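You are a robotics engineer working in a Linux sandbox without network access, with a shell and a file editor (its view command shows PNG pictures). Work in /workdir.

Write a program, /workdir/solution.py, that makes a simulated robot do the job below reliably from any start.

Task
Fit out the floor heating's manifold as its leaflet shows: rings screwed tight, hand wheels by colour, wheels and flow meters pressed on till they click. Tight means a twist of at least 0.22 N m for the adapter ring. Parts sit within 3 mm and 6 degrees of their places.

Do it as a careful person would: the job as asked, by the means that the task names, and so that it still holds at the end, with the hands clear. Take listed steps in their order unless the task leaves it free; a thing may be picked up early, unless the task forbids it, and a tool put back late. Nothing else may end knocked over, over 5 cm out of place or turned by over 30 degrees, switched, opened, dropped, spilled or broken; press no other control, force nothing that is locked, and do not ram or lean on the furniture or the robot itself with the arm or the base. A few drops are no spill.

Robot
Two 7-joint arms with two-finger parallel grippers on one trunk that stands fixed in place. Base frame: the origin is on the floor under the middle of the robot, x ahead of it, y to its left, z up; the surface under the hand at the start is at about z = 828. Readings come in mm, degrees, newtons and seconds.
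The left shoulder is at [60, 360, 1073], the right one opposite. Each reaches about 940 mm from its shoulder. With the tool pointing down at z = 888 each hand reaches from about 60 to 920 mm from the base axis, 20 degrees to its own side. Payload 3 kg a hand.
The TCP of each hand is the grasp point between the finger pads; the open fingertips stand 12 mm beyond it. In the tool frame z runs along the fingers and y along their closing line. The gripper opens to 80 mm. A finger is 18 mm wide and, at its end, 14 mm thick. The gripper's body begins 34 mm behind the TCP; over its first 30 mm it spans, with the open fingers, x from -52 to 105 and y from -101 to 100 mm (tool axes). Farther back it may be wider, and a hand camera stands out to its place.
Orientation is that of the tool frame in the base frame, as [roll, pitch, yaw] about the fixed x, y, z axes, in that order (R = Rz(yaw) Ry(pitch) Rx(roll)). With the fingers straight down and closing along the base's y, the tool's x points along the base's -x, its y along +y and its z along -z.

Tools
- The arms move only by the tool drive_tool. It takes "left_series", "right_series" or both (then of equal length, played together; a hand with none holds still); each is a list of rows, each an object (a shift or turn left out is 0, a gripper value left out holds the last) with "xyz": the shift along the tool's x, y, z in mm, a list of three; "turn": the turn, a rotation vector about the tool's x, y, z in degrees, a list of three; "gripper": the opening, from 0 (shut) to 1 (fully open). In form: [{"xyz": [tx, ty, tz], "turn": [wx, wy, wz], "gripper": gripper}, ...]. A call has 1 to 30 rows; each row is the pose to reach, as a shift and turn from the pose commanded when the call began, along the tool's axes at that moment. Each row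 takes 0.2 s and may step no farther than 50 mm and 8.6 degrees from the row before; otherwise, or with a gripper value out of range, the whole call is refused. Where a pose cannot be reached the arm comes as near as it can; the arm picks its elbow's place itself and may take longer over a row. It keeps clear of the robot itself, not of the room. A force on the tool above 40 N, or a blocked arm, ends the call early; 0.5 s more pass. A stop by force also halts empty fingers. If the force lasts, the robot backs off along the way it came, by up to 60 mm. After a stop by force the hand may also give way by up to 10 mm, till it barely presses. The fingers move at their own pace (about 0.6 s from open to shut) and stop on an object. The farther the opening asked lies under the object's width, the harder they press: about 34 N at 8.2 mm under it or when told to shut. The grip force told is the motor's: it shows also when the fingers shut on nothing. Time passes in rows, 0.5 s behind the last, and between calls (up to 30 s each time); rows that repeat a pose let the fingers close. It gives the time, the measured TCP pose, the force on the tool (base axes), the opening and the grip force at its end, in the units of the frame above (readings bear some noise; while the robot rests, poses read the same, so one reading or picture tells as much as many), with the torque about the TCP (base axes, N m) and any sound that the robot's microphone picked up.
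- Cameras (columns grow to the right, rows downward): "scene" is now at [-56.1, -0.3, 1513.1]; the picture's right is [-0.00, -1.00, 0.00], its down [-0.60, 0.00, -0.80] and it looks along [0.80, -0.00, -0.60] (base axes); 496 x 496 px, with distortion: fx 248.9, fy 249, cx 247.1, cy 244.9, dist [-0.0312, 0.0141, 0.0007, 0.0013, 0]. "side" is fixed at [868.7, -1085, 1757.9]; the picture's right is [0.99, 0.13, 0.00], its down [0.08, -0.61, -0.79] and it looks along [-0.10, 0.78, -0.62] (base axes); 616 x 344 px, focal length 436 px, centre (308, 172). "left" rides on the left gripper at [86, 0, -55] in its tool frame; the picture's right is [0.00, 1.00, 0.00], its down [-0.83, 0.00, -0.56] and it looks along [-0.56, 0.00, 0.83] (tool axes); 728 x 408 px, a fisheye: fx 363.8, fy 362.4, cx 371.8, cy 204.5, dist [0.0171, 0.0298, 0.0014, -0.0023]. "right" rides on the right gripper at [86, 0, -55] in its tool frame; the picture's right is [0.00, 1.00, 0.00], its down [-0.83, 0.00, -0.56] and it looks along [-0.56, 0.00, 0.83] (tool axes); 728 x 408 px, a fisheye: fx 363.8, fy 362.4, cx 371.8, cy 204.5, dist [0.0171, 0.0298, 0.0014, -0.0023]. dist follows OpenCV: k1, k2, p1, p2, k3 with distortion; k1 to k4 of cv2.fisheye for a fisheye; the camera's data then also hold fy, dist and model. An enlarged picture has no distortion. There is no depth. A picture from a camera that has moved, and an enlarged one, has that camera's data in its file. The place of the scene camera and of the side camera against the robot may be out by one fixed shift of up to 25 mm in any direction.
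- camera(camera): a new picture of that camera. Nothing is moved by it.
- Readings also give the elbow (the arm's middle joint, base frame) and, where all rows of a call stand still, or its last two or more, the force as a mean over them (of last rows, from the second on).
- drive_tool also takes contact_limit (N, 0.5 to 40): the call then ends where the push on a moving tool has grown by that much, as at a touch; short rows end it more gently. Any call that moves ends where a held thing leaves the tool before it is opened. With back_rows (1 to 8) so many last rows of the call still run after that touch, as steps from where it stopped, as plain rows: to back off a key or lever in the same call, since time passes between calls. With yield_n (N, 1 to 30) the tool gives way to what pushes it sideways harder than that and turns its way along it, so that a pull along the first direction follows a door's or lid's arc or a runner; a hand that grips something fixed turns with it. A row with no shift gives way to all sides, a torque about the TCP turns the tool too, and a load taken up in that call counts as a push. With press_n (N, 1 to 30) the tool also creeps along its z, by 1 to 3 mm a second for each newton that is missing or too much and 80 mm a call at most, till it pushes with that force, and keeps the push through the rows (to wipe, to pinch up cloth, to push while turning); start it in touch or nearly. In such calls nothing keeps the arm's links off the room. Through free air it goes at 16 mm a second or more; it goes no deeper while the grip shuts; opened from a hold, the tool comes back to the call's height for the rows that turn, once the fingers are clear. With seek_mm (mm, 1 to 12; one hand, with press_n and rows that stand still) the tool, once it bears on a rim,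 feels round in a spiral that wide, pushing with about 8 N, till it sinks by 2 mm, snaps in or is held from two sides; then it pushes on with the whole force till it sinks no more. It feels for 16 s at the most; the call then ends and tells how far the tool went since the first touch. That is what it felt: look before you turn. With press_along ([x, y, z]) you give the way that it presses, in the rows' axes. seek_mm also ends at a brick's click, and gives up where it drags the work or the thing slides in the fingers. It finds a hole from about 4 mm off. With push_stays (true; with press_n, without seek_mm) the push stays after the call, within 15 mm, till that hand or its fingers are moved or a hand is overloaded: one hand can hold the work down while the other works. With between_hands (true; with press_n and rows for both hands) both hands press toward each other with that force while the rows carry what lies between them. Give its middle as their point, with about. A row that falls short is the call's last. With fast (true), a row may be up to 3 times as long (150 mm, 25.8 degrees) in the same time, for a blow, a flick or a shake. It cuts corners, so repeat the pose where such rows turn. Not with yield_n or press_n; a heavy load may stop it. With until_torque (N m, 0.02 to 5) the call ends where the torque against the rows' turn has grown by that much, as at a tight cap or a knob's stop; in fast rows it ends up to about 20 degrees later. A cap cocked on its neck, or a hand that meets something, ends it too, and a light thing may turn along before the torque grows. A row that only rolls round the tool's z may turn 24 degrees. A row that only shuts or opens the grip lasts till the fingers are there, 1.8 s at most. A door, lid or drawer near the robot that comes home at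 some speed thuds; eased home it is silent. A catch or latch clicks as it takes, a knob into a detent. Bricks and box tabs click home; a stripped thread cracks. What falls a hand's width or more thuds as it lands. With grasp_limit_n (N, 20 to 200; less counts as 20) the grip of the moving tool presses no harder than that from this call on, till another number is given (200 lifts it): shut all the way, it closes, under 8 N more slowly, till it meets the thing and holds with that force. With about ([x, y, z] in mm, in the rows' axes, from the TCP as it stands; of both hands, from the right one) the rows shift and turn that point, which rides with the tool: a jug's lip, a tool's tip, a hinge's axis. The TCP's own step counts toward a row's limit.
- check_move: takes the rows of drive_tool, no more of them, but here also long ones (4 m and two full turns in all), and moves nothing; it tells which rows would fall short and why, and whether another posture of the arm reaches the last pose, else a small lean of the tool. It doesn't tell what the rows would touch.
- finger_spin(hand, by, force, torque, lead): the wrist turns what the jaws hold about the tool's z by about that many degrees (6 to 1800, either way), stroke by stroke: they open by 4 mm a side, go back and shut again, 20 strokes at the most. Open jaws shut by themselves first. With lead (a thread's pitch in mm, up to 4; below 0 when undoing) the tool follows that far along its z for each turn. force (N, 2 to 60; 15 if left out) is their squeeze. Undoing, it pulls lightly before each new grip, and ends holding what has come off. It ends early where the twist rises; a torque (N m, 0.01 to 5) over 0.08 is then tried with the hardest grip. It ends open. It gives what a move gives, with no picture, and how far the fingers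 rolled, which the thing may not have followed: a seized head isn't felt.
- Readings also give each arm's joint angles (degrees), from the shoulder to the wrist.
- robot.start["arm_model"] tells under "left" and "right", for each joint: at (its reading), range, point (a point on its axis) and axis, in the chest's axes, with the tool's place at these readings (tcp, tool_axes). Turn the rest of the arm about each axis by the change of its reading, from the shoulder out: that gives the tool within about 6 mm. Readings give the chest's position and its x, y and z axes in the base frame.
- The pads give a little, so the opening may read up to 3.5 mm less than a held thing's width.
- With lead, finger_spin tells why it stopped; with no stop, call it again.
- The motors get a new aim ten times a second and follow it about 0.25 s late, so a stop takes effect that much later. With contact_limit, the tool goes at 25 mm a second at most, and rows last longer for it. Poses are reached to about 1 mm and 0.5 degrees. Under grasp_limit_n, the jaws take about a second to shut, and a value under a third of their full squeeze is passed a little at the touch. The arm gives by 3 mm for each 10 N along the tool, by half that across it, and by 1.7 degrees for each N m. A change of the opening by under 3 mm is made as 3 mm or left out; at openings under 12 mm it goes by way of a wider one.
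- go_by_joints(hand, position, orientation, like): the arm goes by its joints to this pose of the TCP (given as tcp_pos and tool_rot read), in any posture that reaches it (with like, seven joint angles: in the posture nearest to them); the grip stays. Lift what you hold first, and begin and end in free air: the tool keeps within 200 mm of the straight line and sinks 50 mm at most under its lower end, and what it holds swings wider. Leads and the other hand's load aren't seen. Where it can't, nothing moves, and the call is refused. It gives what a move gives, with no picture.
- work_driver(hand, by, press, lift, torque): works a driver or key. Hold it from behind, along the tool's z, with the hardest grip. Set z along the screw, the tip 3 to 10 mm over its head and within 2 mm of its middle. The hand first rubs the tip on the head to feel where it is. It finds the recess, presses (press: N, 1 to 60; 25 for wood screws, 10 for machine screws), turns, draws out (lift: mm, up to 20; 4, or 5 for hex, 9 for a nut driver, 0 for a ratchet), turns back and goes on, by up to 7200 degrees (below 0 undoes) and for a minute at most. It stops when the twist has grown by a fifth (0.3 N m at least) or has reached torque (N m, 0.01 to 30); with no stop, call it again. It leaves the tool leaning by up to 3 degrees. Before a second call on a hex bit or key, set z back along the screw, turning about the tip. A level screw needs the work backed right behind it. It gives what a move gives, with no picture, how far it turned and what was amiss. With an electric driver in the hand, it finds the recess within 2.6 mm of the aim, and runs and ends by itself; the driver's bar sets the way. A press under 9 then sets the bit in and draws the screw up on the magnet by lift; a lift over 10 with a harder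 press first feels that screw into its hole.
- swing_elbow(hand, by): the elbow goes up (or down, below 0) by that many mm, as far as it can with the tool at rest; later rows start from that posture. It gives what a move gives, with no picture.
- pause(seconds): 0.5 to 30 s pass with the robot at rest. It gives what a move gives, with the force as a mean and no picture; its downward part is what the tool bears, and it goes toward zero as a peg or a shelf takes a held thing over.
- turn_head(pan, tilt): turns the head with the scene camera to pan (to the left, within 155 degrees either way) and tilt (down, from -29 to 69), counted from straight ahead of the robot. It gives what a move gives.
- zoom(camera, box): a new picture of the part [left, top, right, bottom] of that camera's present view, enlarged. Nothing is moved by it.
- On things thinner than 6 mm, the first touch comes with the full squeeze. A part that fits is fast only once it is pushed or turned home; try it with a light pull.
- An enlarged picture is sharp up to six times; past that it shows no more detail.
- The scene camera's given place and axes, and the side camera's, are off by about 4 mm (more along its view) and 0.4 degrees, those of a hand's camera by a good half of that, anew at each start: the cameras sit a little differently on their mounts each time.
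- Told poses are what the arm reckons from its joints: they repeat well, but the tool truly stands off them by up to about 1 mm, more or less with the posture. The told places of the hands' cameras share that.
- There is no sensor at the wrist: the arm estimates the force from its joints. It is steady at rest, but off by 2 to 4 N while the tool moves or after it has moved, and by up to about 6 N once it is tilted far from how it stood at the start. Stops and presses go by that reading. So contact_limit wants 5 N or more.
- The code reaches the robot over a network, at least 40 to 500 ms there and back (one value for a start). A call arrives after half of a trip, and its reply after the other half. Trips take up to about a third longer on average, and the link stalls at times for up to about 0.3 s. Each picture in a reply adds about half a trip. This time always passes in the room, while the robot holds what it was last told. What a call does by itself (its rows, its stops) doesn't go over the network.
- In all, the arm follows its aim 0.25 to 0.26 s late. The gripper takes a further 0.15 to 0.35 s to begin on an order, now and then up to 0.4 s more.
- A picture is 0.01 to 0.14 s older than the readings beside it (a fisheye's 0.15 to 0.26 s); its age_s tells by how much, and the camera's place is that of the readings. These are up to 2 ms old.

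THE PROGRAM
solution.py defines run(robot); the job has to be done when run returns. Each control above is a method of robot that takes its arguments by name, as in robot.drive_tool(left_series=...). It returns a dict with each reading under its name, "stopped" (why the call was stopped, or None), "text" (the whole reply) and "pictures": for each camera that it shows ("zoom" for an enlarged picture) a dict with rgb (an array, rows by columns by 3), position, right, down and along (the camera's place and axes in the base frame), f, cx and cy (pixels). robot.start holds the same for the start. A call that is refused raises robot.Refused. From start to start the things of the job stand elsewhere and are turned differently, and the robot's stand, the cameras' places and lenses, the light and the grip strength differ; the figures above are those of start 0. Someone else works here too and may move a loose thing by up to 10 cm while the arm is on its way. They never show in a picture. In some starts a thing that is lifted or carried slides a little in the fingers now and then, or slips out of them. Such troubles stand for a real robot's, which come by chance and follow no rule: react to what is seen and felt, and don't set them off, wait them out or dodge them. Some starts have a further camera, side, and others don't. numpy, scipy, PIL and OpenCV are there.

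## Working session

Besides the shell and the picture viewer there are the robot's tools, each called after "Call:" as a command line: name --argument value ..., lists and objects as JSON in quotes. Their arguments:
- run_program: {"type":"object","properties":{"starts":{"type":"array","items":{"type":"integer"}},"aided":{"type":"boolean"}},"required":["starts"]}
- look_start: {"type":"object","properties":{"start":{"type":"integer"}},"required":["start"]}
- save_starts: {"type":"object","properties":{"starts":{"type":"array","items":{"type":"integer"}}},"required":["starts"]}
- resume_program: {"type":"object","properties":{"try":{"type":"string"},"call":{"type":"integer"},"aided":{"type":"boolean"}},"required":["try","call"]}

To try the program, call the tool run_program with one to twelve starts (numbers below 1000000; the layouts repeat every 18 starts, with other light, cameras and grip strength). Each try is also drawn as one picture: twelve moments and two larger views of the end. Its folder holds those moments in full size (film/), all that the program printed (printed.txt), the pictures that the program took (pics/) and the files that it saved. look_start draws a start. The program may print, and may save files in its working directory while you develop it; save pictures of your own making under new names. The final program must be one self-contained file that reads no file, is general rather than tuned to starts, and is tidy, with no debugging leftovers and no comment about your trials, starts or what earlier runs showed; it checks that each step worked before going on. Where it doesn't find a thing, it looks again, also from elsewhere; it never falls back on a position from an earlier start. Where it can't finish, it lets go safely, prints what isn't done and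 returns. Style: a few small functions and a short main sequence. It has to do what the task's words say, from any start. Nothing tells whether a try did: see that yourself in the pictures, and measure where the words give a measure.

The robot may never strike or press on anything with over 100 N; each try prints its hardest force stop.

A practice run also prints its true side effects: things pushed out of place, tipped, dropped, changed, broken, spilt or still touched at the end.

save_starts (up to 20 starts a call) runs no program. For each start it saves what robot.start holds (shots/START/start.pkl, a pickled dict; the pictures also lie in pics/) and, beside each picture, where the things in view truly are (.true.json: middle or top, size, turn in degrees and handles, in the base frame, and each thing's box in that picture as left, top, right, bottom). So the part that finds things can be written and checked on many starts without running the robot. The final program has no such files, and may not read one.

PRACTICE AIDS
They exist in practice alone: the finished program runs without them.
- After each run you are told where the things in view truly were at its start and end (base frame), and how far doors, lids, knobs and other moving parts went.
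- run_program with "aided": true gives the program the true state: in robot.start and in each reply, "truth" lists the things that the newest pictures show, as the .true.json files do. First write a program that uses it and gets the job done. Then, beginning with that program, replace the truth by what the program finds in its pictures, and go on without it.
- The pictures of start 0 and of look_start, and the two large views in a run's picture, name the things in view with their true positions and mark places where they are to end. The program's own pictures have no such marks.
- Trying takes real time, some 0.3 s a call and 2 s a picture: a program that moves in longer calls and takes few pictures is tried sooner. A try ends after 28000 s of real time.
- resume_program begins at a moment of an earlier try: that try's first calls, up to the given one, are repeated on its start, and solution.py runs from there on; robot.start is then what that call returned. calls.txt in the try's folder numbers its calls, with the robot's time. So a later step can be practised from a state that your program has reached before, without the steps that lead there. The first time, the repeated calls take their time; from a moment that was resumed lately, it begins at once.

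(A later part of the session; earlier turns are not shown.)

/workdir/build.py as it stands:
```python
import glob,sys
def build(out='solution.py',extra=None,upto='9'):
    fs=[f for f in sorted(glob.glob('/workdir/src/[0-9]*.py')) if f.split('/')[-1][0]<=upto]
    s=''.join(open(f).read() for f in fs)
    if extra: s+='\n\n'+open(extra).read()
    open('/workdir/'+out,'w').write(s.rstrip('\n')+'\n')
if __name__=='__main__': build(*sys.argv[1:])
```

```bash
cd /workdir && cat src/6_job.py
```

```text
# --------------------------------------------------------------------------------- the room

class Bench:
    """What is known of the things on the counter, and how the hands get about among them."""
    CLOSE, NEAR, FAR = 115.0, 135.0, 225.0  # from where a part, the manifold, a tray are looked at
    PROPPED = (62, 46, 31, 112)  # tilts of a part that leans on something

    def __init__(self, robot):
        self.left, self.right = self.arms = Arm(robot, "left"), Arm(robot, "right")
        self.fixtures, self.manifold, self.trays = [], None, {}
        self.loose = {arm: [] for arm in self.arms}
        self.supplies = {self.left: (INSERT, RING), self.right: (*WHEELS.values(), METER)}
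        self.colours = ()
        self.chance = np.random.default_rng(0)  # so that a second search looks from elsewhere

    def blocks(self):
        blocks = self.fixtures + (manifold_blocks(self.manifold) if self.manifold else [])
        blocks += sum(map(tray_blocks, self.trays.values()), [])
        return np.array(blocks + sum(map(part_blocks, sum(self.loose.values(), [])), []))

    def keeper(self, shape):
        """The arm on whose side the tray with the parts of a shape is."""
        return self.left if shape in self.supplies[self.left] else self.right

    def other(self, arm):
        return self.right if arm is self.left else self.left

    def floor_at(self, point):
        return COUNTER + Tray.FLOOR * any(tray.holds(point) for tray in self.trays.values())

    def choose(self, arm, options, purpose):
        option = cheapest(arm, options, self.blocks())
        if option is None:
            raise Trouble(f"the {arm.side} hand finds no room to {purpose}")
        arm.aim = option.pose
        return option

    def move(self, arm, goal, width=None):
        arm.bend_elbow()
        arm.follow(free_way(arm, goal, self.blocks()), width)

    def park(self, arm):
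        if np.linalg.norm(arm.pose.origin - arm.park.origin) > 10:
            self.move(arm, arm.park)

    def travel(self, arm, goal, width=None):
        self.park(self.other(arm))
        self.move(arm, goal, width)

    def view(self, arm, point, distance, heading=0.0):
        pose = self.choose(arm, viewpoints(point, distance, heading), "look").pose
        self.travel(arm, pose, None if arm.held else Arm.OPEN)
        return arm.look()

    def search(self, arm, guess):
        """Find the manifold or a tray, looking from other places if need be."""
        for shift in (0 * X, 130 * Y, -130 * Y, -110 * X, 110 * X):
            view = self.view(arm, guess.origin + shift + 20 * UP, self.FAR)
            stand = find_stand(view, guess.shifted(shift), (150, 150))
            if stand.score > 1.1:
                return stand
        raise Trouble(f"the {guess.name} is nowhere to be seen")

    def view_manifold(self, arm, heading=0.0, station=None):
        """Look at the manifold from nearby, and note where it is now."""
        across = 0 if station is None else 0.6 * Manifold.ACROSS[station]
        for again in (0, 1, 2):
            view = self.view(arm, self.manifold.place(0, across, 70), self.NEAR + 20 * again, heading)
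            seen = refit_stand(view, self.manifold, 8)
            if seen.score > 1.0:
                self.manifold = refit_stand(view, seen, 2)
                return view
            self.manifold = self.search(arm, self.manifold)
        raise Trouble("the manifold cannot be made out")

    def view_tray(self, arm):
        for _ in range(3):
            view = self.view(arm, self.trays[arm].origin, self.FAR)
            seen = refit_stand(view, self.trays[arm], 9)
            if seen.score > 1.1:
                self.trays[arm] = seen
                return view
            self.trays[arm] = self.search(arm, self.trays[arm])
        raise Trouble(f"the {self.trays[arm].name} cannot be made out")

    def calibrate(self, arm):
        """Learn how the hand's camera sits on its mount."""
        fixes = []
        for heading in (0, 20, -20, 40, -40):
            view = self.view(arm, self.manifold.place(0, 0, 70), self.NEAR, heading)
            fix, score = camera_fix(view.picture, arm.pose, arm.width)
            if score > 1.4:
                fixes.append(fix)
            if len(fixes) == 3:
                arm.fix = np.median(fixes, 0)
                return
        raise Trouble(f"the {arm.side} camera does not show the fingers")

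    def get_bearings(self):
        self.fixtures = [block(0 * X, X, (3000, 3000), COUNTER, margin=2)]
        for arm in self.arms:
            arm.go(arm.park)
        self.manifold = self.search(self.left, Manifold(np.array([720, 0, COUNTER]), np.eye(3)))
        self.fixtures += blocks_behind(self.manifold)
        for arm, name, y in ((self.right, "white tray", -325), (self.left, "green tray", 320)):
            self.calibrate(arm)
            self.colours = collar_colours(self.view_manifold(arm), self.manifold)
            guess = Tray(self.manifold.origin + [-20, y, 0], np.eye(3), name=name)
            self.trays[arm] = self.search(arm, guess)
            self.fixtures += blocks_behind(self.trays[arm])
        self.fixtures += leaflet_blocks(find_leaflet(self.view_tray(self.left), self.trays[self.left]))

    def missing(self, shape):
        wanted = 1 if shape in WHEELS.values() else 4
        return wanted - sum(fitted is shape for fitted, _ in self.manifold.fitted)

    def sightings(self, arm, view, shape, centre, reach, most, odd_tilts=()):
        """What may be loose parts in a picture, leaving out the manifold and other things."""
        def bare(point):
            if self.floor_at(point) == COUNTER:
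                point = point + (view.eye - point) * (COUNTER + 3 - point[2]) / (view.eye - point)[2]
            return gaps(np.linspace([*point, 2], [*view.eye, 2], 60), solids).min() > 0

        solids = np.array(self.fixtures + manifold_blocks(self.manifold))
        points = glimpses(view, shape, centre * FLAT + self.floor_at(centre) * UP, reach)
        return [recognise(view, shape, point, self.floor_at, self.trays[arm].cups(), shape.tilts + odd_tilts)
                for point in list(filter(bare, points))[:most]]

    def note_parts(self, arm, parts, leniency, most):
        """Add the likelier of the parts to those that are known, up to so many of each shape."""
        for part in sorted(parts, key=lambda part: part.shape.doubt - part.score):
            if (part.score > leniency * part.shape.doubt
                    and len(self.known(arm, part.shape)) < most(part.shape)
                    and all(np.linalg.norm(other.middle - part.middle) > 13
                            for other in self.loose[arm])):
                self.loose[arm].append(part)

    def known(self, arm, shape):
        return [part for part in self.loose[arm] if part.shape is shape]

    def inspect(self, arm, shape):
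        """Look from nearby at those parts that lie or are not plain to see."""
        parts = self.known(arm, shape)
        for part in parts:
            if part.tilt > 30 or part.score < shape.doubt + 0.35:
                view = self.view(arm, part.middle, self.CLOSE)
                self.loose[arm].remove(part)
                seen = self.sightings(arm, view, shape, part.middle, (20, 20), 2, self.PROPPED)
                self.note_parts(arm, seen, 1, lambda _: len(parts))

    def survey(self, arm, shape):
        """The loose parts of a shape: in their tray, or else anywhere about it."""
        view, centre = self.view_tray(arm), self.trays[arm].origin
        self.loose[arm], inward = [], -np.sign(arm.chain.shoulder[1]) * Y
        seen = [part for kind in filter(self.missing, self.supplies[arm]) for part in
                self.sightings(arm, view, kind, centre, (112, 140), self.missing(kind) + 2)]
        self.note_parts(arm, seen, 0.72, self.missing)
        self.inspect(arm, shape)
        for shift in (-50 * X, 170 * inward, -130 * inward, 80 * X, 330 * inward - 50 * X):
            if not self.known(arm, shape):
                point = centre + shift + self.chance.uniform(-40, 40, 3) * FLAT
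                with suppress(Trouble):
                    view = self.view(arm, point, self.FAR - 30, self.chance.uniform(-30, 30))
                    seen = self.sightings(arm, view, shape, point, (130, 170), 4)
                    self.note_parts(arm, seen, 0.6, lambda _: 3)
                    self.inspect(arm, shape)
        return self.known(arm, shape)


# --------------------------------------------------------------------------------- the work

class Fitter(Bench):
    """Takes the parts from their trays and puts them on the manifold."""

    def grasps_for(self, arm, parts, station):
        """Grasps with which a part can also be brought to its seat, the cost of that included."""
        blocks, seatings, grasps = self.blocks(), {}, []
        for grasp in sum(map(slanted_grasps, parts), []):
            key = tuple(np.round([*grasp.held.axis * 20, *grasp.held.foot / 4]))
            if key not in seatings:
                seat = self.manifold.seat(grasp.held.shape, station)
                seatings[key] = cheapest(arm, placements(grasp, seat), blocks)
            if seatings[key]:
                grasps.append(replace(grasp, cost=grasp.cost + seatings[key].cost))
        return grasps

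    def fetch(self, arm, shape, station):
        """Pick up a part for a station; one that is awkward to take is first laid down anew."""
        keeper = self.keeper(shape)
        for bother in (10, 20, 35, TOO_DEAR):
            parts = self.survey(keeper, shape)
            if not parts:
                raise Trouble(f"no {shape.name} is to be found")
            grasp = cheapest(arm, self.grasps_for(arm, parts, station), self.blocks())
            helps = (help_ for part in parts if part.tilt > 30 or arm is not keeper
                     for help_ in (pinches(part) if part.tilt > 30 else slanted_grasps(part)))
            limit = grasp.cost - bother if grasp else TOO_DEAR
            help_ = limit > 0 and cheapest(keeper, helps, self.blocks(), limit)
            if help_:
                self.pick(keeper, help_, narrowest=8)
                self.lay_down(keeper, arm)
            elif grasp:
                return self.pick(arm, grasp, narrowest=grasp.span - 3.7)
            else:
                break
        raise Trouble(f"no {shape.name} can be taken hold of")

    def pick(self, arm, grasp, narrowest):
        """Look at the part once more from above, grip it and lift it."""
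        planned, arm.aim = grasp.held.carried_by(grasp.pose), grasp.pose
        loose, tray = (things[self.keeper(planned.shape)] for things in (self.loose, self.trays))
        part = min(loose, key=lambda part: np.linalg.norm(part.middle - planned.middle))
        screens = [other for other in loose if other is not part] + tray.cups()
        self.travel(arm, grasp.pose.shifted(HOVER * UP), Arm.OPEN)
        seen = refit_part(arm.look(), part, 4, screens)
        if seen.score < 0.8 * part.shape.doubt or np.linalg.norm(seen.foot - part.foot) > 5:
            raise Trouble(f"the {part.shape.name} is no longer where it was")
        matrix = turn(UP, bearing(seen.axis) - bearing(part.axis))
        pose = grasp.pose.moved(matrix, seen.foot - matrix @ part.foot)
        arm.come_down(pose, 45, grasp.opening)
        arm.set_jaws(0)
        if not narrowest < arm.width < grasp.span + 2.5:
            arm.release(grasp.opening)
            raise Trouble(f"the fingers have not got the {part.shape.name}")
        arm.held, arm.grasp, arm.attempts_left = grasp.held, grasp, 2
        loose.remove(part)
        arm.go(pose.shifted(HOVER * UP))

    def spots(self, arm, shape, tilt):
        """Places in its tray where a part could wait for an arm, the roomiest of each heading."""
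        blocks, tray, spots = self.blocks(), self.trays[self.keeper(shape)], []
        blocks = blocks[blocks[:, TOP] > COUNTER + Tray.FLOOR + 2]
        for turned in (0, 30, -30, 90, -90, 180) if tilt else (0,):
            parts = []
            for x, y in grid((-50, 50, 5), (-90, 90, 7)):
                point = tray.place(x, y, Tray.FLOOR)
                axis = turn(UP, bearing(arm.chain.shoulder - point) + turned) @ turn(Y, tilt) @ UP
                foot = point - shape.height / 2 * axis * FLAT + shape.sag(tilt) * UP
                parts.append(Part(shape, foot, axis))
            parts.sort(key=lambda part: -gaps(part_balls(part), blocks).min())
            spots += parts[:8 if tilt else 20]
        return spots

    def lay_down(self, arm, taker):
        """Put the held part into its tray where it is easy for the taker to pick up."""
        arm.check_load(self.view(arm, self.trays[arm].origin, self.NEAR + 30))
        blocks, options = self.blocks(), []
        for tilt in arm.held.shape.tilts:
            if abs(tilt_of(-arm.held.axis) - tilt) < STEEPEST:
                for spot in self.spots(taker, arm.held.shape, tilt):
                    later = cheapest(taker, slanted_grasps(spot), blocks, TOO_DEAR / 2)
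                    dear = later.cost if later else TOO_DEAR / 2
                    options += [replace(way, cost=dear) for way in placements(arm.load, spot)]
        pose = self.choose(arm, options, f"lay the {arm.held.shape.name} down").pose
        self.travel(arm, pose.shifted(HOVER * UP))
        arm.go(pose.shifted(15 * UP))
        arm.feel_to(pose.shifted(-2 * UP), 5)
        arm.let_go()

    def seating(self, arm, station):
        """The pose of the hand at which the held part rests on its seat."""
        seat = self.manifold.seat(arm.held.shape, station)
        rest = replace(seat, foot=seat.at(seat.shape.proud))
        return self.choose(arm, placements(arm.load, rest), f"fit the {seat.shape.name}").pose

    def check_aim(self, arm, station):
        """A last look that the part is in line with its seat; tell how far it has slid down."""
        view, shape, before = arm.look(), arm.held.shape, arm.held
        arm.check_load(view)
        slide = before.foot - arm.held.foot
        if np.linalg.norm(np.cross(slide, before.axis)) > 2.2:
            raise Trouble(f"the {shape.name} has shifted in the fingers")
        screens = [arm.held.carried_by(arm.pose), *self.manifold.parts()[8:]]
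        spigot = self.manifold.seat(SPIGOT, station)
        in_sight = len(marks_of([spigot], view.eye, screens).edges) > 30
        if shape is INSERT and in_sight and refit_part(view, spigot, 2.5, screens).score < 1:
            raise Trouble(f"there is no spigot under the {shape.name}")
        return slide @ before.axis

    def put_in(self, arm, station):
        """Look at the manifold and the held part, and lower the part into its seat."""
        shape, heading = arm.held.shape, np.clip(self.seating(arm, station).heading, -45, 45)
        arm.check_load(self.view_manifold(arm, heading, station))
        pose, arm.clicked = self.seating(arm, station), False
        self.travel(arm, pose.shifted(HOVER * UP))
        arm.come_down(pose.shifted((shape.depth + 7) * UP), HOVER - shape.depth - 7)
        arm.feel_in(pose.shifted(self.check_aim(arm, station) * UP), shape.depth / 2)

    def confirm(self, arm, shape, station):
        """See, from one side or another, that the part last fitted is on its seat."""
        for heading in (0, 30, -30):
            view = self.view_manifold(arm, heading, station)
            *others, seat = self.manifold.parts()
            seat = replace(seat, foot=seat.at(0 if shape.clicks else shape.proud))
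            if fit_part(view, seat, [1.5 * X, 1.5 * Y], screens=others).score > 0.75:
                return
        self.manifold.fitted = self.manifold.fitted[:-1]
        raise Trouble(f"the {shape.name} is not seen in its place")

    def fitter_for(self, shape, station):
        """The arm that is to fit a part: its keeper, unless the other reaches the seat far better."""
        arm, grasps = self.keeper(shape), slanted_grasps(self.manifold.seat(shape, station))
        own = cheapest(arm, grasps, self.blocks())
        better = cheapest(self.other(arm), grasps, self.blocks(), own.cost - 12 if own else TOO_DEAR)
        return self.other(arm) if better else arm

    def fit(self, shape, station):
        arm = self.fitter_for(shape, station)
        if (shape, station) not in self.manifold.fitted:
            for hand in self.arms:
                if hand.held and (hand is not arm or not hand.attempts_left):
                    self.lay_down(hand, arm)
            if not arm.held:
                self.fetch(arm, shape, station)
            arm.attempts_left -= 1
            self.put_in(arm, station)
            if shape.clicks:
                arm.press_home()
            self.manifold.fitted += ((shape, station),)
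            arm.let_go()
        self.confirm(arm, shape, station)

    def best_arm(self, options, purpose):
        """The arm that has the cheapest of its options, the nearer one being preferred."""
        def cost(arm):
            option = cheapest(arm, options(arm), self.blocks())
            if option is None:
                return np.inf
            return option.cost + np.linalg.norm(option.pose.origin - arm.chain.shoulder) / 20

        arm = min(self.arms, key=cost)
        self.choose(arm, options(arm), purpose)
        return arm

    def screw_tight(self, station):
        """Run a ring down in strokes, with a grip that slips at well over the twist wanted."""
        def grips(arm):
            return ring_grips(arm, self.manifold.seat(RING, station), self.blocks())

        arm = self.best_arm(grips, "screw the ring")
        self.view_manifold(arm, 0, station)
        grip, tight = self.choose(arm, grips(arm), "screw the ring"), False
        self.travel(arm, grip.pose.shifted(HOVER * UP), grip.opening)
        arm.come_down(grip.pose, 25)
        for stroke in range(24):
            arm.regrip(grip.pose.heading + 45, grip.opening, 30)
            if abs(arm.width - grip.span) > 3:
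                raise Trouble("the fingers have not got the ring")
            if stroke >= 13 and not tight:
                tight = arm.drive(arm.circling(42, 6), until_torque=0.3)["stopped"]
                continue
            arm.drive(arm.circling(90, 23, LEAD / 4 * (stroke < 10)), fast=True)
            if tight:
                return arm.let_go(grip.opening)
        raise Trouble("the ring does not come tight")

    def bring_near(self, home):
        """If the back row is hard to reach, draw the manifold a little nearer by its front bar."""
        if all(np.linalg.norm((spigot.foot - arm.chain.shoulder) * FLAT) < 890
               for spigot in self.manifold.parts()[:4] for arm in self.arms):
            return
        arm = self.best_arm(lambda _: hooks(self.manifold), "draw the manifold near")
        for tries_left in reversed(range(8)):
            self.view_manifold(arm)
            back, pull = -self.manifold.axes[:, 0], 42 - np.linalg.norm(self.manifold.origin - home)
            if pull < 5 or not tries_left:
                return
            pose = self.choose(arm, hooks(self.manifold), "draw the manifold near").pose
            self.travel(arm, pose.shifted(HOVER * UP), Arm.OPEN)
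            arm.come_down(pose, HOVER)
            arm.feel_to(pose.shifted((pull + 15) * back + 10 * UP), 30)
            arm.shift(-12 * back)
            self.manifold = self.manifold.shifted(max(pose.origin[0] - arm.pose.origin[0], 0) * back)
            arm.go(arm.pose.shifted(HOVER * UP))

    def persist(self, step, *arguments):
        """Do a step; after a mishap get the hands clear and try it again."""
        for tries_left in reversed(range(9)):
            try:
                return step(*arguments)
            except Trouble:
                for arm in self.arms:
                    with suppress(Trouble):
                        arm.get_clear()
                if not tries_left:
                    raise

    def steps(self):
        """The leaflet's steps in their order: a name, a method and its arguments."""
        def fitting(shape, station):
            return f"{shape.name} at station {station + 1}", self.fit, shape, station

        return [*(fitting(shape, k) for shape in (INSERT, RING) for k in (3, 2, 1, 0)),
                *((f"tightening at station {k + 1}", self.screw_tight, k) for k in range(4)),
                *(fitting(WHEELS[colour], k) for k, colour in enumerate(self.colours)),
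                *(fitting(METER, k) for k in range(4))]

    def clear_away(self):
        """Lay down whatever is still held, and take the hands away."""
        for arm in self.arms:
            with suppress(Trouble):
                if arm.held:
                    self.persist(self.lay_down, arm, arm)
            with suppress(Trouble):
                self.park(arm)


def run(robot):
    job, todo = Fitter(robot), [("the whole job",)]
    try:
        job.persist(job.get_bearings)
        todo = job.steps()
        with suppress(Trouble):
            job.persist(job.bring_near, job.manifold.origin)
        while todo:
            job.persist(*todo[0][1:])
            todo.pop(0)
    except Trouble as trouble:
        print(f"Stopped, because {trouble}. Not done: {', '.join(step[0] for step in todo)}.")
    job.clear_away()
```

```bash
cd /workdir && echo '{}' > opt.json && python3 build.py solution.py log.py && cp -r src src_bak_039
```

```text
(no output)
```

Call:
run_program --starts '[90,91,93,95]'

```text
start 90: the program ran to its end; ended at 1237 s after 789 calls; force stops 0; side effects: none; picture: runs/039_start90/film.png
truly, at the start (base frame, mm): heating manifold middle [711.0, -13.0, 868.0], turned -91.0 degrees; valve insert middle [662.0, 281.0, 852.0], turned 93.0 degrees; valve insert middle [724.0, 333.0, 852.0], turned -8.0 degrees; valve insert middle [746.0, 276.0, 852.0], turned 138.0 degrees; valve insert middle [656.0, 356.0, 852.0], turned 167.0 degrees; adapter ring middle [606.0, 396.0, 840.0], turned -87.0 degrees; red hand wheel middle [626.0, -242.0, 852.0], turned 3.0 degrees; flow meter middle [707.0, -403.0, 863.0], turned -98.0 degrees; adapter ring middle [610.0, 332.0, 840.0], turned -87.0 degrees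; yellow hand wheel middle [720.0, -340.0, 852.0], turned -98.0 degrees; flow meter middle [727.0, -457.0, 844.0], turned -114.0 degrees; adapter ring middle [613.0, 268.0, 840.0], turned -87.0 degrees; green hand wheel middle [604.0, -333.0, 852.0], turned -81.0 degrees; flow meter middle [659.0, -389.0, 844.0], turned 113.0 degrees; adapter ring middle [641.0, 211.0, 840.0], turned -2.0 degrees; blue hand wheel middle [731.0, -267.0, 852.0], turned -98.0 degrees
truly, at the end (base frame, mm): heating manifold middle [711.0, -14.0, 868.0], turned -92.0 degrees; valve insert middle [752.0, -46.0, 908.0], turned 74.0 degrees; valve insert middle [756.0, 78.0, 908.0], turned -3.0 degrees; valve insert middle [750.0, -108.0, 908.0], turned 117.0 degrees; valve insert middle [753.0, 16.0, 908.0], turned -165.0 degrees; adapter ring middle [756.0, 78.0, 908.0], turned -172.0 degrees; red hand wheel middle [756.0, 78.0, 927.0], turned 22.0 degrees; flow meter middle [678.0, 80.0, 909.0], turned -80.0 degrees; adapter ring middle [750.0, -108.0, 908.0], turned -129.0 degrees; yellow hand wheel middle [754.0, 16.0, 927.0], turned -94.0 degrees; flow meter middle [672.0, -106.0, 909.0], turned -140.0 degrees; adapter ring middle [752.0, -46.0, 908.0], turned -135.0 degrees; green hand wheel middle [752.0, -46.0, 927.0], turned -42.0 degrees; flow meter middle [674.0, -44.0, 909.0], turned -84.0 degrees; adapter ring middle [754.0, 16.0, 908.0], turned 8.0 degrees; blue hand wheel middle [750.0, -108.0, 927.0], turned -58.0 degrees
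real 2104 cpu 83 sim 1236.7

start 91: the program ran to its end; ended at 1314 s after 811 calls; force stops 0; side effects: none; picture: runs/039_start91/film.png
truly, at the start (base frame, mm): heating manifold middle [701.0, 22.0, 868.0], turned -92.0 degrees; valve insert middle [721.0, 345.0, 852.0], turned -85.0 degrees; valve insert middle [784.0, 423.0, 852.0], turned 34.0 degrees; valve insert middle [724.0, 291.0, 852.0], turned 83.0 degrees; valve insert middle [808.0, 280.0, 852.0], turned -153.0 degrees; adapter ring middle [673.0, 443.0, 840.0], turned -87.0 degrees; red hand wheel middle [665.0, -208.0, 852.0], turned 123.0 degrees; flow meter middle [741.0, -319.0, 844.0], turned 70.0 degrees; adapter ring middle [676.0, 380.0, 840.0], turned -87.0 degrees; yellow hand wheel middle [756.0, -271.0, 852.0], turned -85.0 degrees; flow meter middle [697.0, -393.0, 844.0], turned -175.0 degrees; adapter ring middle [679.0, 316.0, 840.0], turned -87.0 degrees; green hand wheel middle [652.0, -280.0, 852.0], turned -85.0 degrees; flow meter middle [688.0, -342.0, 863.0], turned -85.0 degrees; adapter ring middle [682.0, 252.0, 840.0], turned -87.0 degrees; blue hand wheel middle [734.0, -198.0, 852.0], turned 8.0 degrees
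truly, at the end (base frame, mm): heating manifold middle [698.0, 20.0, 868.0], turned -93.0 degrees; valve insert middle [736.0, -74.0, 908.0], turned -105.0 degrees; valve insert middle [739.0, -13.0, 908.0], turned 13.0 degrees; valve insert middle [742.0, 49.0, 908.0], turned 61.0 degrees; valve insert middle [745.0, 111.0, 908.0], turned -164.0 degrees; adapter ring middle [745.0, 111.0, 908.0], turned 174.0 degrees; red hand wheel middle [745.0, 111.0, 927.0], turned 119.0 degrees; flow meter middle [664.0, 53.0, 909.0], turned -171.0 degrees; adapter ring middle [735.0, -75.0, 908.0], turned -131.0 degrees; yellow hand wheel middle [742.0, 49.0, 927.0], turned 14.0 degrees; flow meter middle [661.0, -8.0, 909.0], turned -153.0 degrees; adapter ring middle [739.0, -13.0, 908.0], turned -104.0 degrees; green hand wheel middle [739.0, -13.0, 927.0], turned -56.0 degrees; flow meter middle [667.0, 115.0, 909.0], turned -54.0 degrees; adapter ring middle [742.0, 49.0, 908.0], turned -83.0 degrees; blue hand wheel middle [735.0, -75.0, 927.0], turned 12.0 degrees
real 2200 cpu 89 sim 1313.9

start 93: the program ran to its end; ended at 1191 s after 730 calls; force stops 0; side effects: none; picture: runs/039_start93/film.png
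truly, at the start (base frame, mm): heating manifold middle [710.0, -15.0, 868.0], turned -92.0 degrees; valve insert middle [747.0, 243.0, 852.0], turned 74.0 degrees; valve insert middle [685.0, 362.0, 852.0], turned -118.0 degrees; valve insert middle [681.0, 295.0, 852.0], turned 103.0 degrees; valve insert middle [661.0, 205.0, 852.0], turned -26.0 degrees; adapter ring middle [614.0, 403.0, 840.0], turned -90.0 degrees; red hand wheel middle [607.0, -256.0, 852.0], turned -85.0 degrees; flow meter middle [747.0, -403.0, 844.0], turned 77.0 degrees; adapter ring middle [595.0, 336.0, 840.0], turned -69.0 degrees; yellow hand wheel middle [698.0, -329.0, 852.0], turned -90.0 degrees; flow meter middle [661.0, -462.0, 863.0], turned -41.0 degrees; adapter ring middle [613.0, 275.0, 840.0], turned -90.0 degrees; green hand wheel middle [613.0, -329.0, 852.0], turned -85.0 degrees; flow meter middle [607.0, -396.0, 844.0], turned -150.0 degrees; adapter ring middle [595.0, 200.0, 840.0], turned 97.0 degrees; blue hand wheel middle [692.0, -267.0, 852.0], turned 13.0 degrees
truly, at the end (base frame, mm): heating manifold middle [710.0, -15.0, 868.0], turned -92.0 degrees; valve insert middle [756.0, 76.0, 908.0], turned 94.0 degrees; valve insert middle [747.0, -110.0, 908.0], turned -138.0 degrees; valve insert middle [753.0, 14.0, 908.0], turned 93.0 degrees; valve insert middle [750.0, -48.0, 908.0], turned -34.0 degrees; adapter ring middle [753.0, 14.0, 908.0], turned 161.0 degrees; red hand wheel middle [756.0, 76.0, 927.0], turned -43.0 degrees; flow meter middle [670.0, -106.0, 909.0], turned 178.0 degrees; adapter ring middle [750.0, -48.0, 908.0], turned -110.0 degrees; yellow hand wheel middle [753.0, 14.0, 927.0], turned -14.0 degrees; flow meter middle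 [675.0, 18.0, 909.0], turned -20.0 degrees; adapter ring middle [748.0, -109.0, 908.0], turned -119.0 degrees; green hand wheel middle [750.0, -48.0, 927.0], turned -20.0 degrees; flow meter middle [672.0, -44.0, 909.0], turned -130.0 degrees; adapter ring middle [756.0, 76.0, 908.0], turned 71.0 degrees; blue hand wheel middle [748.0, -109.0, 927.0], turned 52.0 degrees
real 1989 cpu 61 sim 1190.5

start 95: the program ran to its end; ended at 1231 s after 768 calls; force stops 0; side effects: none; picture: runs/039_start95/film.png
truly, at the start (base frame, mm): heating manifold middle [689.0, 88.0, 868.0], turned -88.0 degrees; valve insert middle [745.0, 306.0, 852.0], turned -172.0 degrees; valve insert middle [567.0, 454.0, 852.0], turned -160.0 degrees; valve insert middle [745.0, 353.0, 852.0], turned 157.0 degrees; valve insert middle [656.0, 387.0, 852.0], turned 87.0 degrees; adapter ring middle [608.0, 509.0, 840.0], turned -89.0 degrees; red hand wheel middle [626.0, -152.0, 852.0], turned -93.0 degrees; flow meter middle [718.0, -295.0, 863.0], turned -93.0 degrees; adapter ring middle [610.0, 445.0, 840.0], turned -89.0 degrees; yellow hand wheel middle [726.0, -231.0, 852.0], turned -93.0 degrees; flow meter middle [651.0, -336.0, 844.0], turned -145.0 degrees; adapter ring middle [600.0, 390.0, 840.0], turned 159.0 degrees; green hand wheel middle [622.0, -225.0, 852.0], turned -93.0 degrees; flow meter middle [648.0, -291.0, 863.0], turned -93.0 degrees; adapter ring middle [648.0, 326.0, 840.0], turned 10.0 degrees; blue hand wheel middle [730.0, -158.0, 852.0], turned -93.0 degrees
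truly, at the end (base frame, mm): heating manifold middle [688.0, 88.0, 868.0], turned -88.0 degrees; valve insert middle [731.0, 58.0, 908.0], turned 167.0 degrees; valve insert middle [729.0, 120.0, 908.0], turned -172.0 degrees; valve insert middle [733.0, -4.0, 908.0], turned 140.0 degrees; valve insert middle [727.0, 182.0, 908.0], turned 61.0 degrees; adapter ring middle [727.0, 182.0, 908.0], turned 159.0 degrees; red hand wheel middle [727.0, 182.0, 927.0], turned -89.0 degrees; flow meter middle [650.0, 180.0, 909.0], turned -64.0 degrees; adapter ring middle [733.0, -4.0, 908.0], turned -150.0 degrees; yellow hand wheel middle [729.0, 120.0, 927.0], turned -113.0 degrees; flow meter middle [653.0, 56.0, 909.0], turned -129.0 degrees; adapter ring middle [731.0, 58.0, 908.0], turned 98.0 degrees; green hand wheel middle [731.0, 58.0, 927.0], turned -53.0 degrees; flow meter middle [651.0, 118.0, 909.0], turned -64.0 degrees; adapter ring middle [729.0, 120.0, 908.0], turned 32.0 degrees; blue hand wheel middle [733.0, -4.0, 927.0], turned -65.0 degrees
TROUBLE 74 pick the fingers have not got the valve insert
real 2040 cpu 70 sim 1231.3
```

```bash
cd /workdir && ls runs/039_start90 | head -40 | tr '\n' ' '; for s in 90 91 93 95; do echo "== $s"; grep -c snap runs/039_start$s/log.txt; grep -E "TROUBLE|lay_down" runs/039_start$s/log.txt | cut -c1-160; done; grep -n -A3 -B1 "torque" runs/039_start90/log.txt | cut -c1-260 | head -30
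```

```text
calls.txt ck_111.pkl ck_140.pkl ck_168.pkl ck_196.pkl ck_220.pkl ck_248.pkl ck_28.pkl ck_288.pkl ck_330.pkl ck_374.pkl ck_415.pkl ck_452.pkl ck_485.pkl ck_517.pkl ck_550.pkl ck_57.pkl ck_593.pkl ck_659.pkl ck_724.pkl ck_788.pkl ck_83.pkl film film.png log.txt pics printed.txt solution.py == 90
8
[ 610  953]   lay_down right right
[ 675 1046]   lay_down right right
[ 739 1144]   lay_down right right
== 91
8
[ 632 1020]   lay_down right right
[ 700 1130]   lay_down right right
[ 765 1234]   lay_down right right
== 93
8
[ 685 1118]   lay_down right right
== 95
8
[  74  114]     TROUBLE the fingers have not got the valve insert 
[ 719 1156]   lay_down right right
163-[ 253  356]   feel_to False miss [ 0.2 -0.4  0.9] F[-1.2 -0.4 -1.3]
164:[ 283  424]   * drive_tool [755.5, 78.0, 914.0] [-179.9, 10.3, -123.7] F [0.2, -0.7, -1.2] M [0.07, -0.09, -0.2] w 35.3 g 29.0 q4 75.1 stopped in row 3 (left hand): the torque grew by the amount asked; the commanded pose is now the measured one []
165-[ 287  432]   set_jaws 46 w45.5 F[-0.1 -0.5 -0.2]
166-[ 288  433] -- done step 11
167-[ 288  433] screw_tight 1
--
171-[ 294  443]   feel_to False miss [-0.3 -0.4 -0.4] F[0.7 0.  1. ]
172:[ 325  512]   * drive_tool [754.0, 15.8, 914.2] [179.9, -4.2, -157.7] F [1.0, 0.2, 0.3] M [0.25, 0.22, -0.14] w 35.3 g 27.5 q4 54.2 stopped in row 2 (left hand): the torque grew by the amount asked; the commanded pose is now the measured one []
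173-[ 329  518]   set_jaws 46 w46.5 F[ 1.  -1.5 -0.4]
174-[ 330  520] -- done step 12
175-[ 330  520] screw_tight 2
--
179-[ 338  536]   feel_to False miss [ 0.4 -0.5 -0.7] F[-1.2  0.6 -0.6]
180:[ 369  606]   * drive_tool [752.9, -46.9, 914.0] [179.9, -0.8, -116.7] F [2.2, 1.5, -1.8] M [-0.3, -0.04, -0.23] w 35.3 g 26.8 q4 66.1 stopped in row 2 (right hand): the torque grew by the amount asked; the commanded pose is now the measured one []
181-[ 373  615]   set_jaws 46 w46.2 F[-0.2  0.3 -1.6]
182-[ 374  616] -- done step 13
183-[ 374  616] screw_tight 3
--
187-[ 381  626]   feel_to False miss [-0.7  0.3  0.4] F[ 1.3 -0.7  0. ]
188:[ 410  691]   * drive_tool [751.2, -109.3, 914.7] [-180.0, -1.9, -117.9] F [1.1, 2.1, -1.3] M [-0.17, 0.36, -0.16] w 35.3 g 27.5 q4 75.7 stopped in row 2 (right hand): the torque grew by the amount asked; the commanded pose is now the measured one []
189-[ 414  697]   set_jaws 46 w46.5 F[-0.4 -1.7 -2.2]
190-[ 415  698] -- done step 14
191-[ 415  698] fit red hand wheel 0
```

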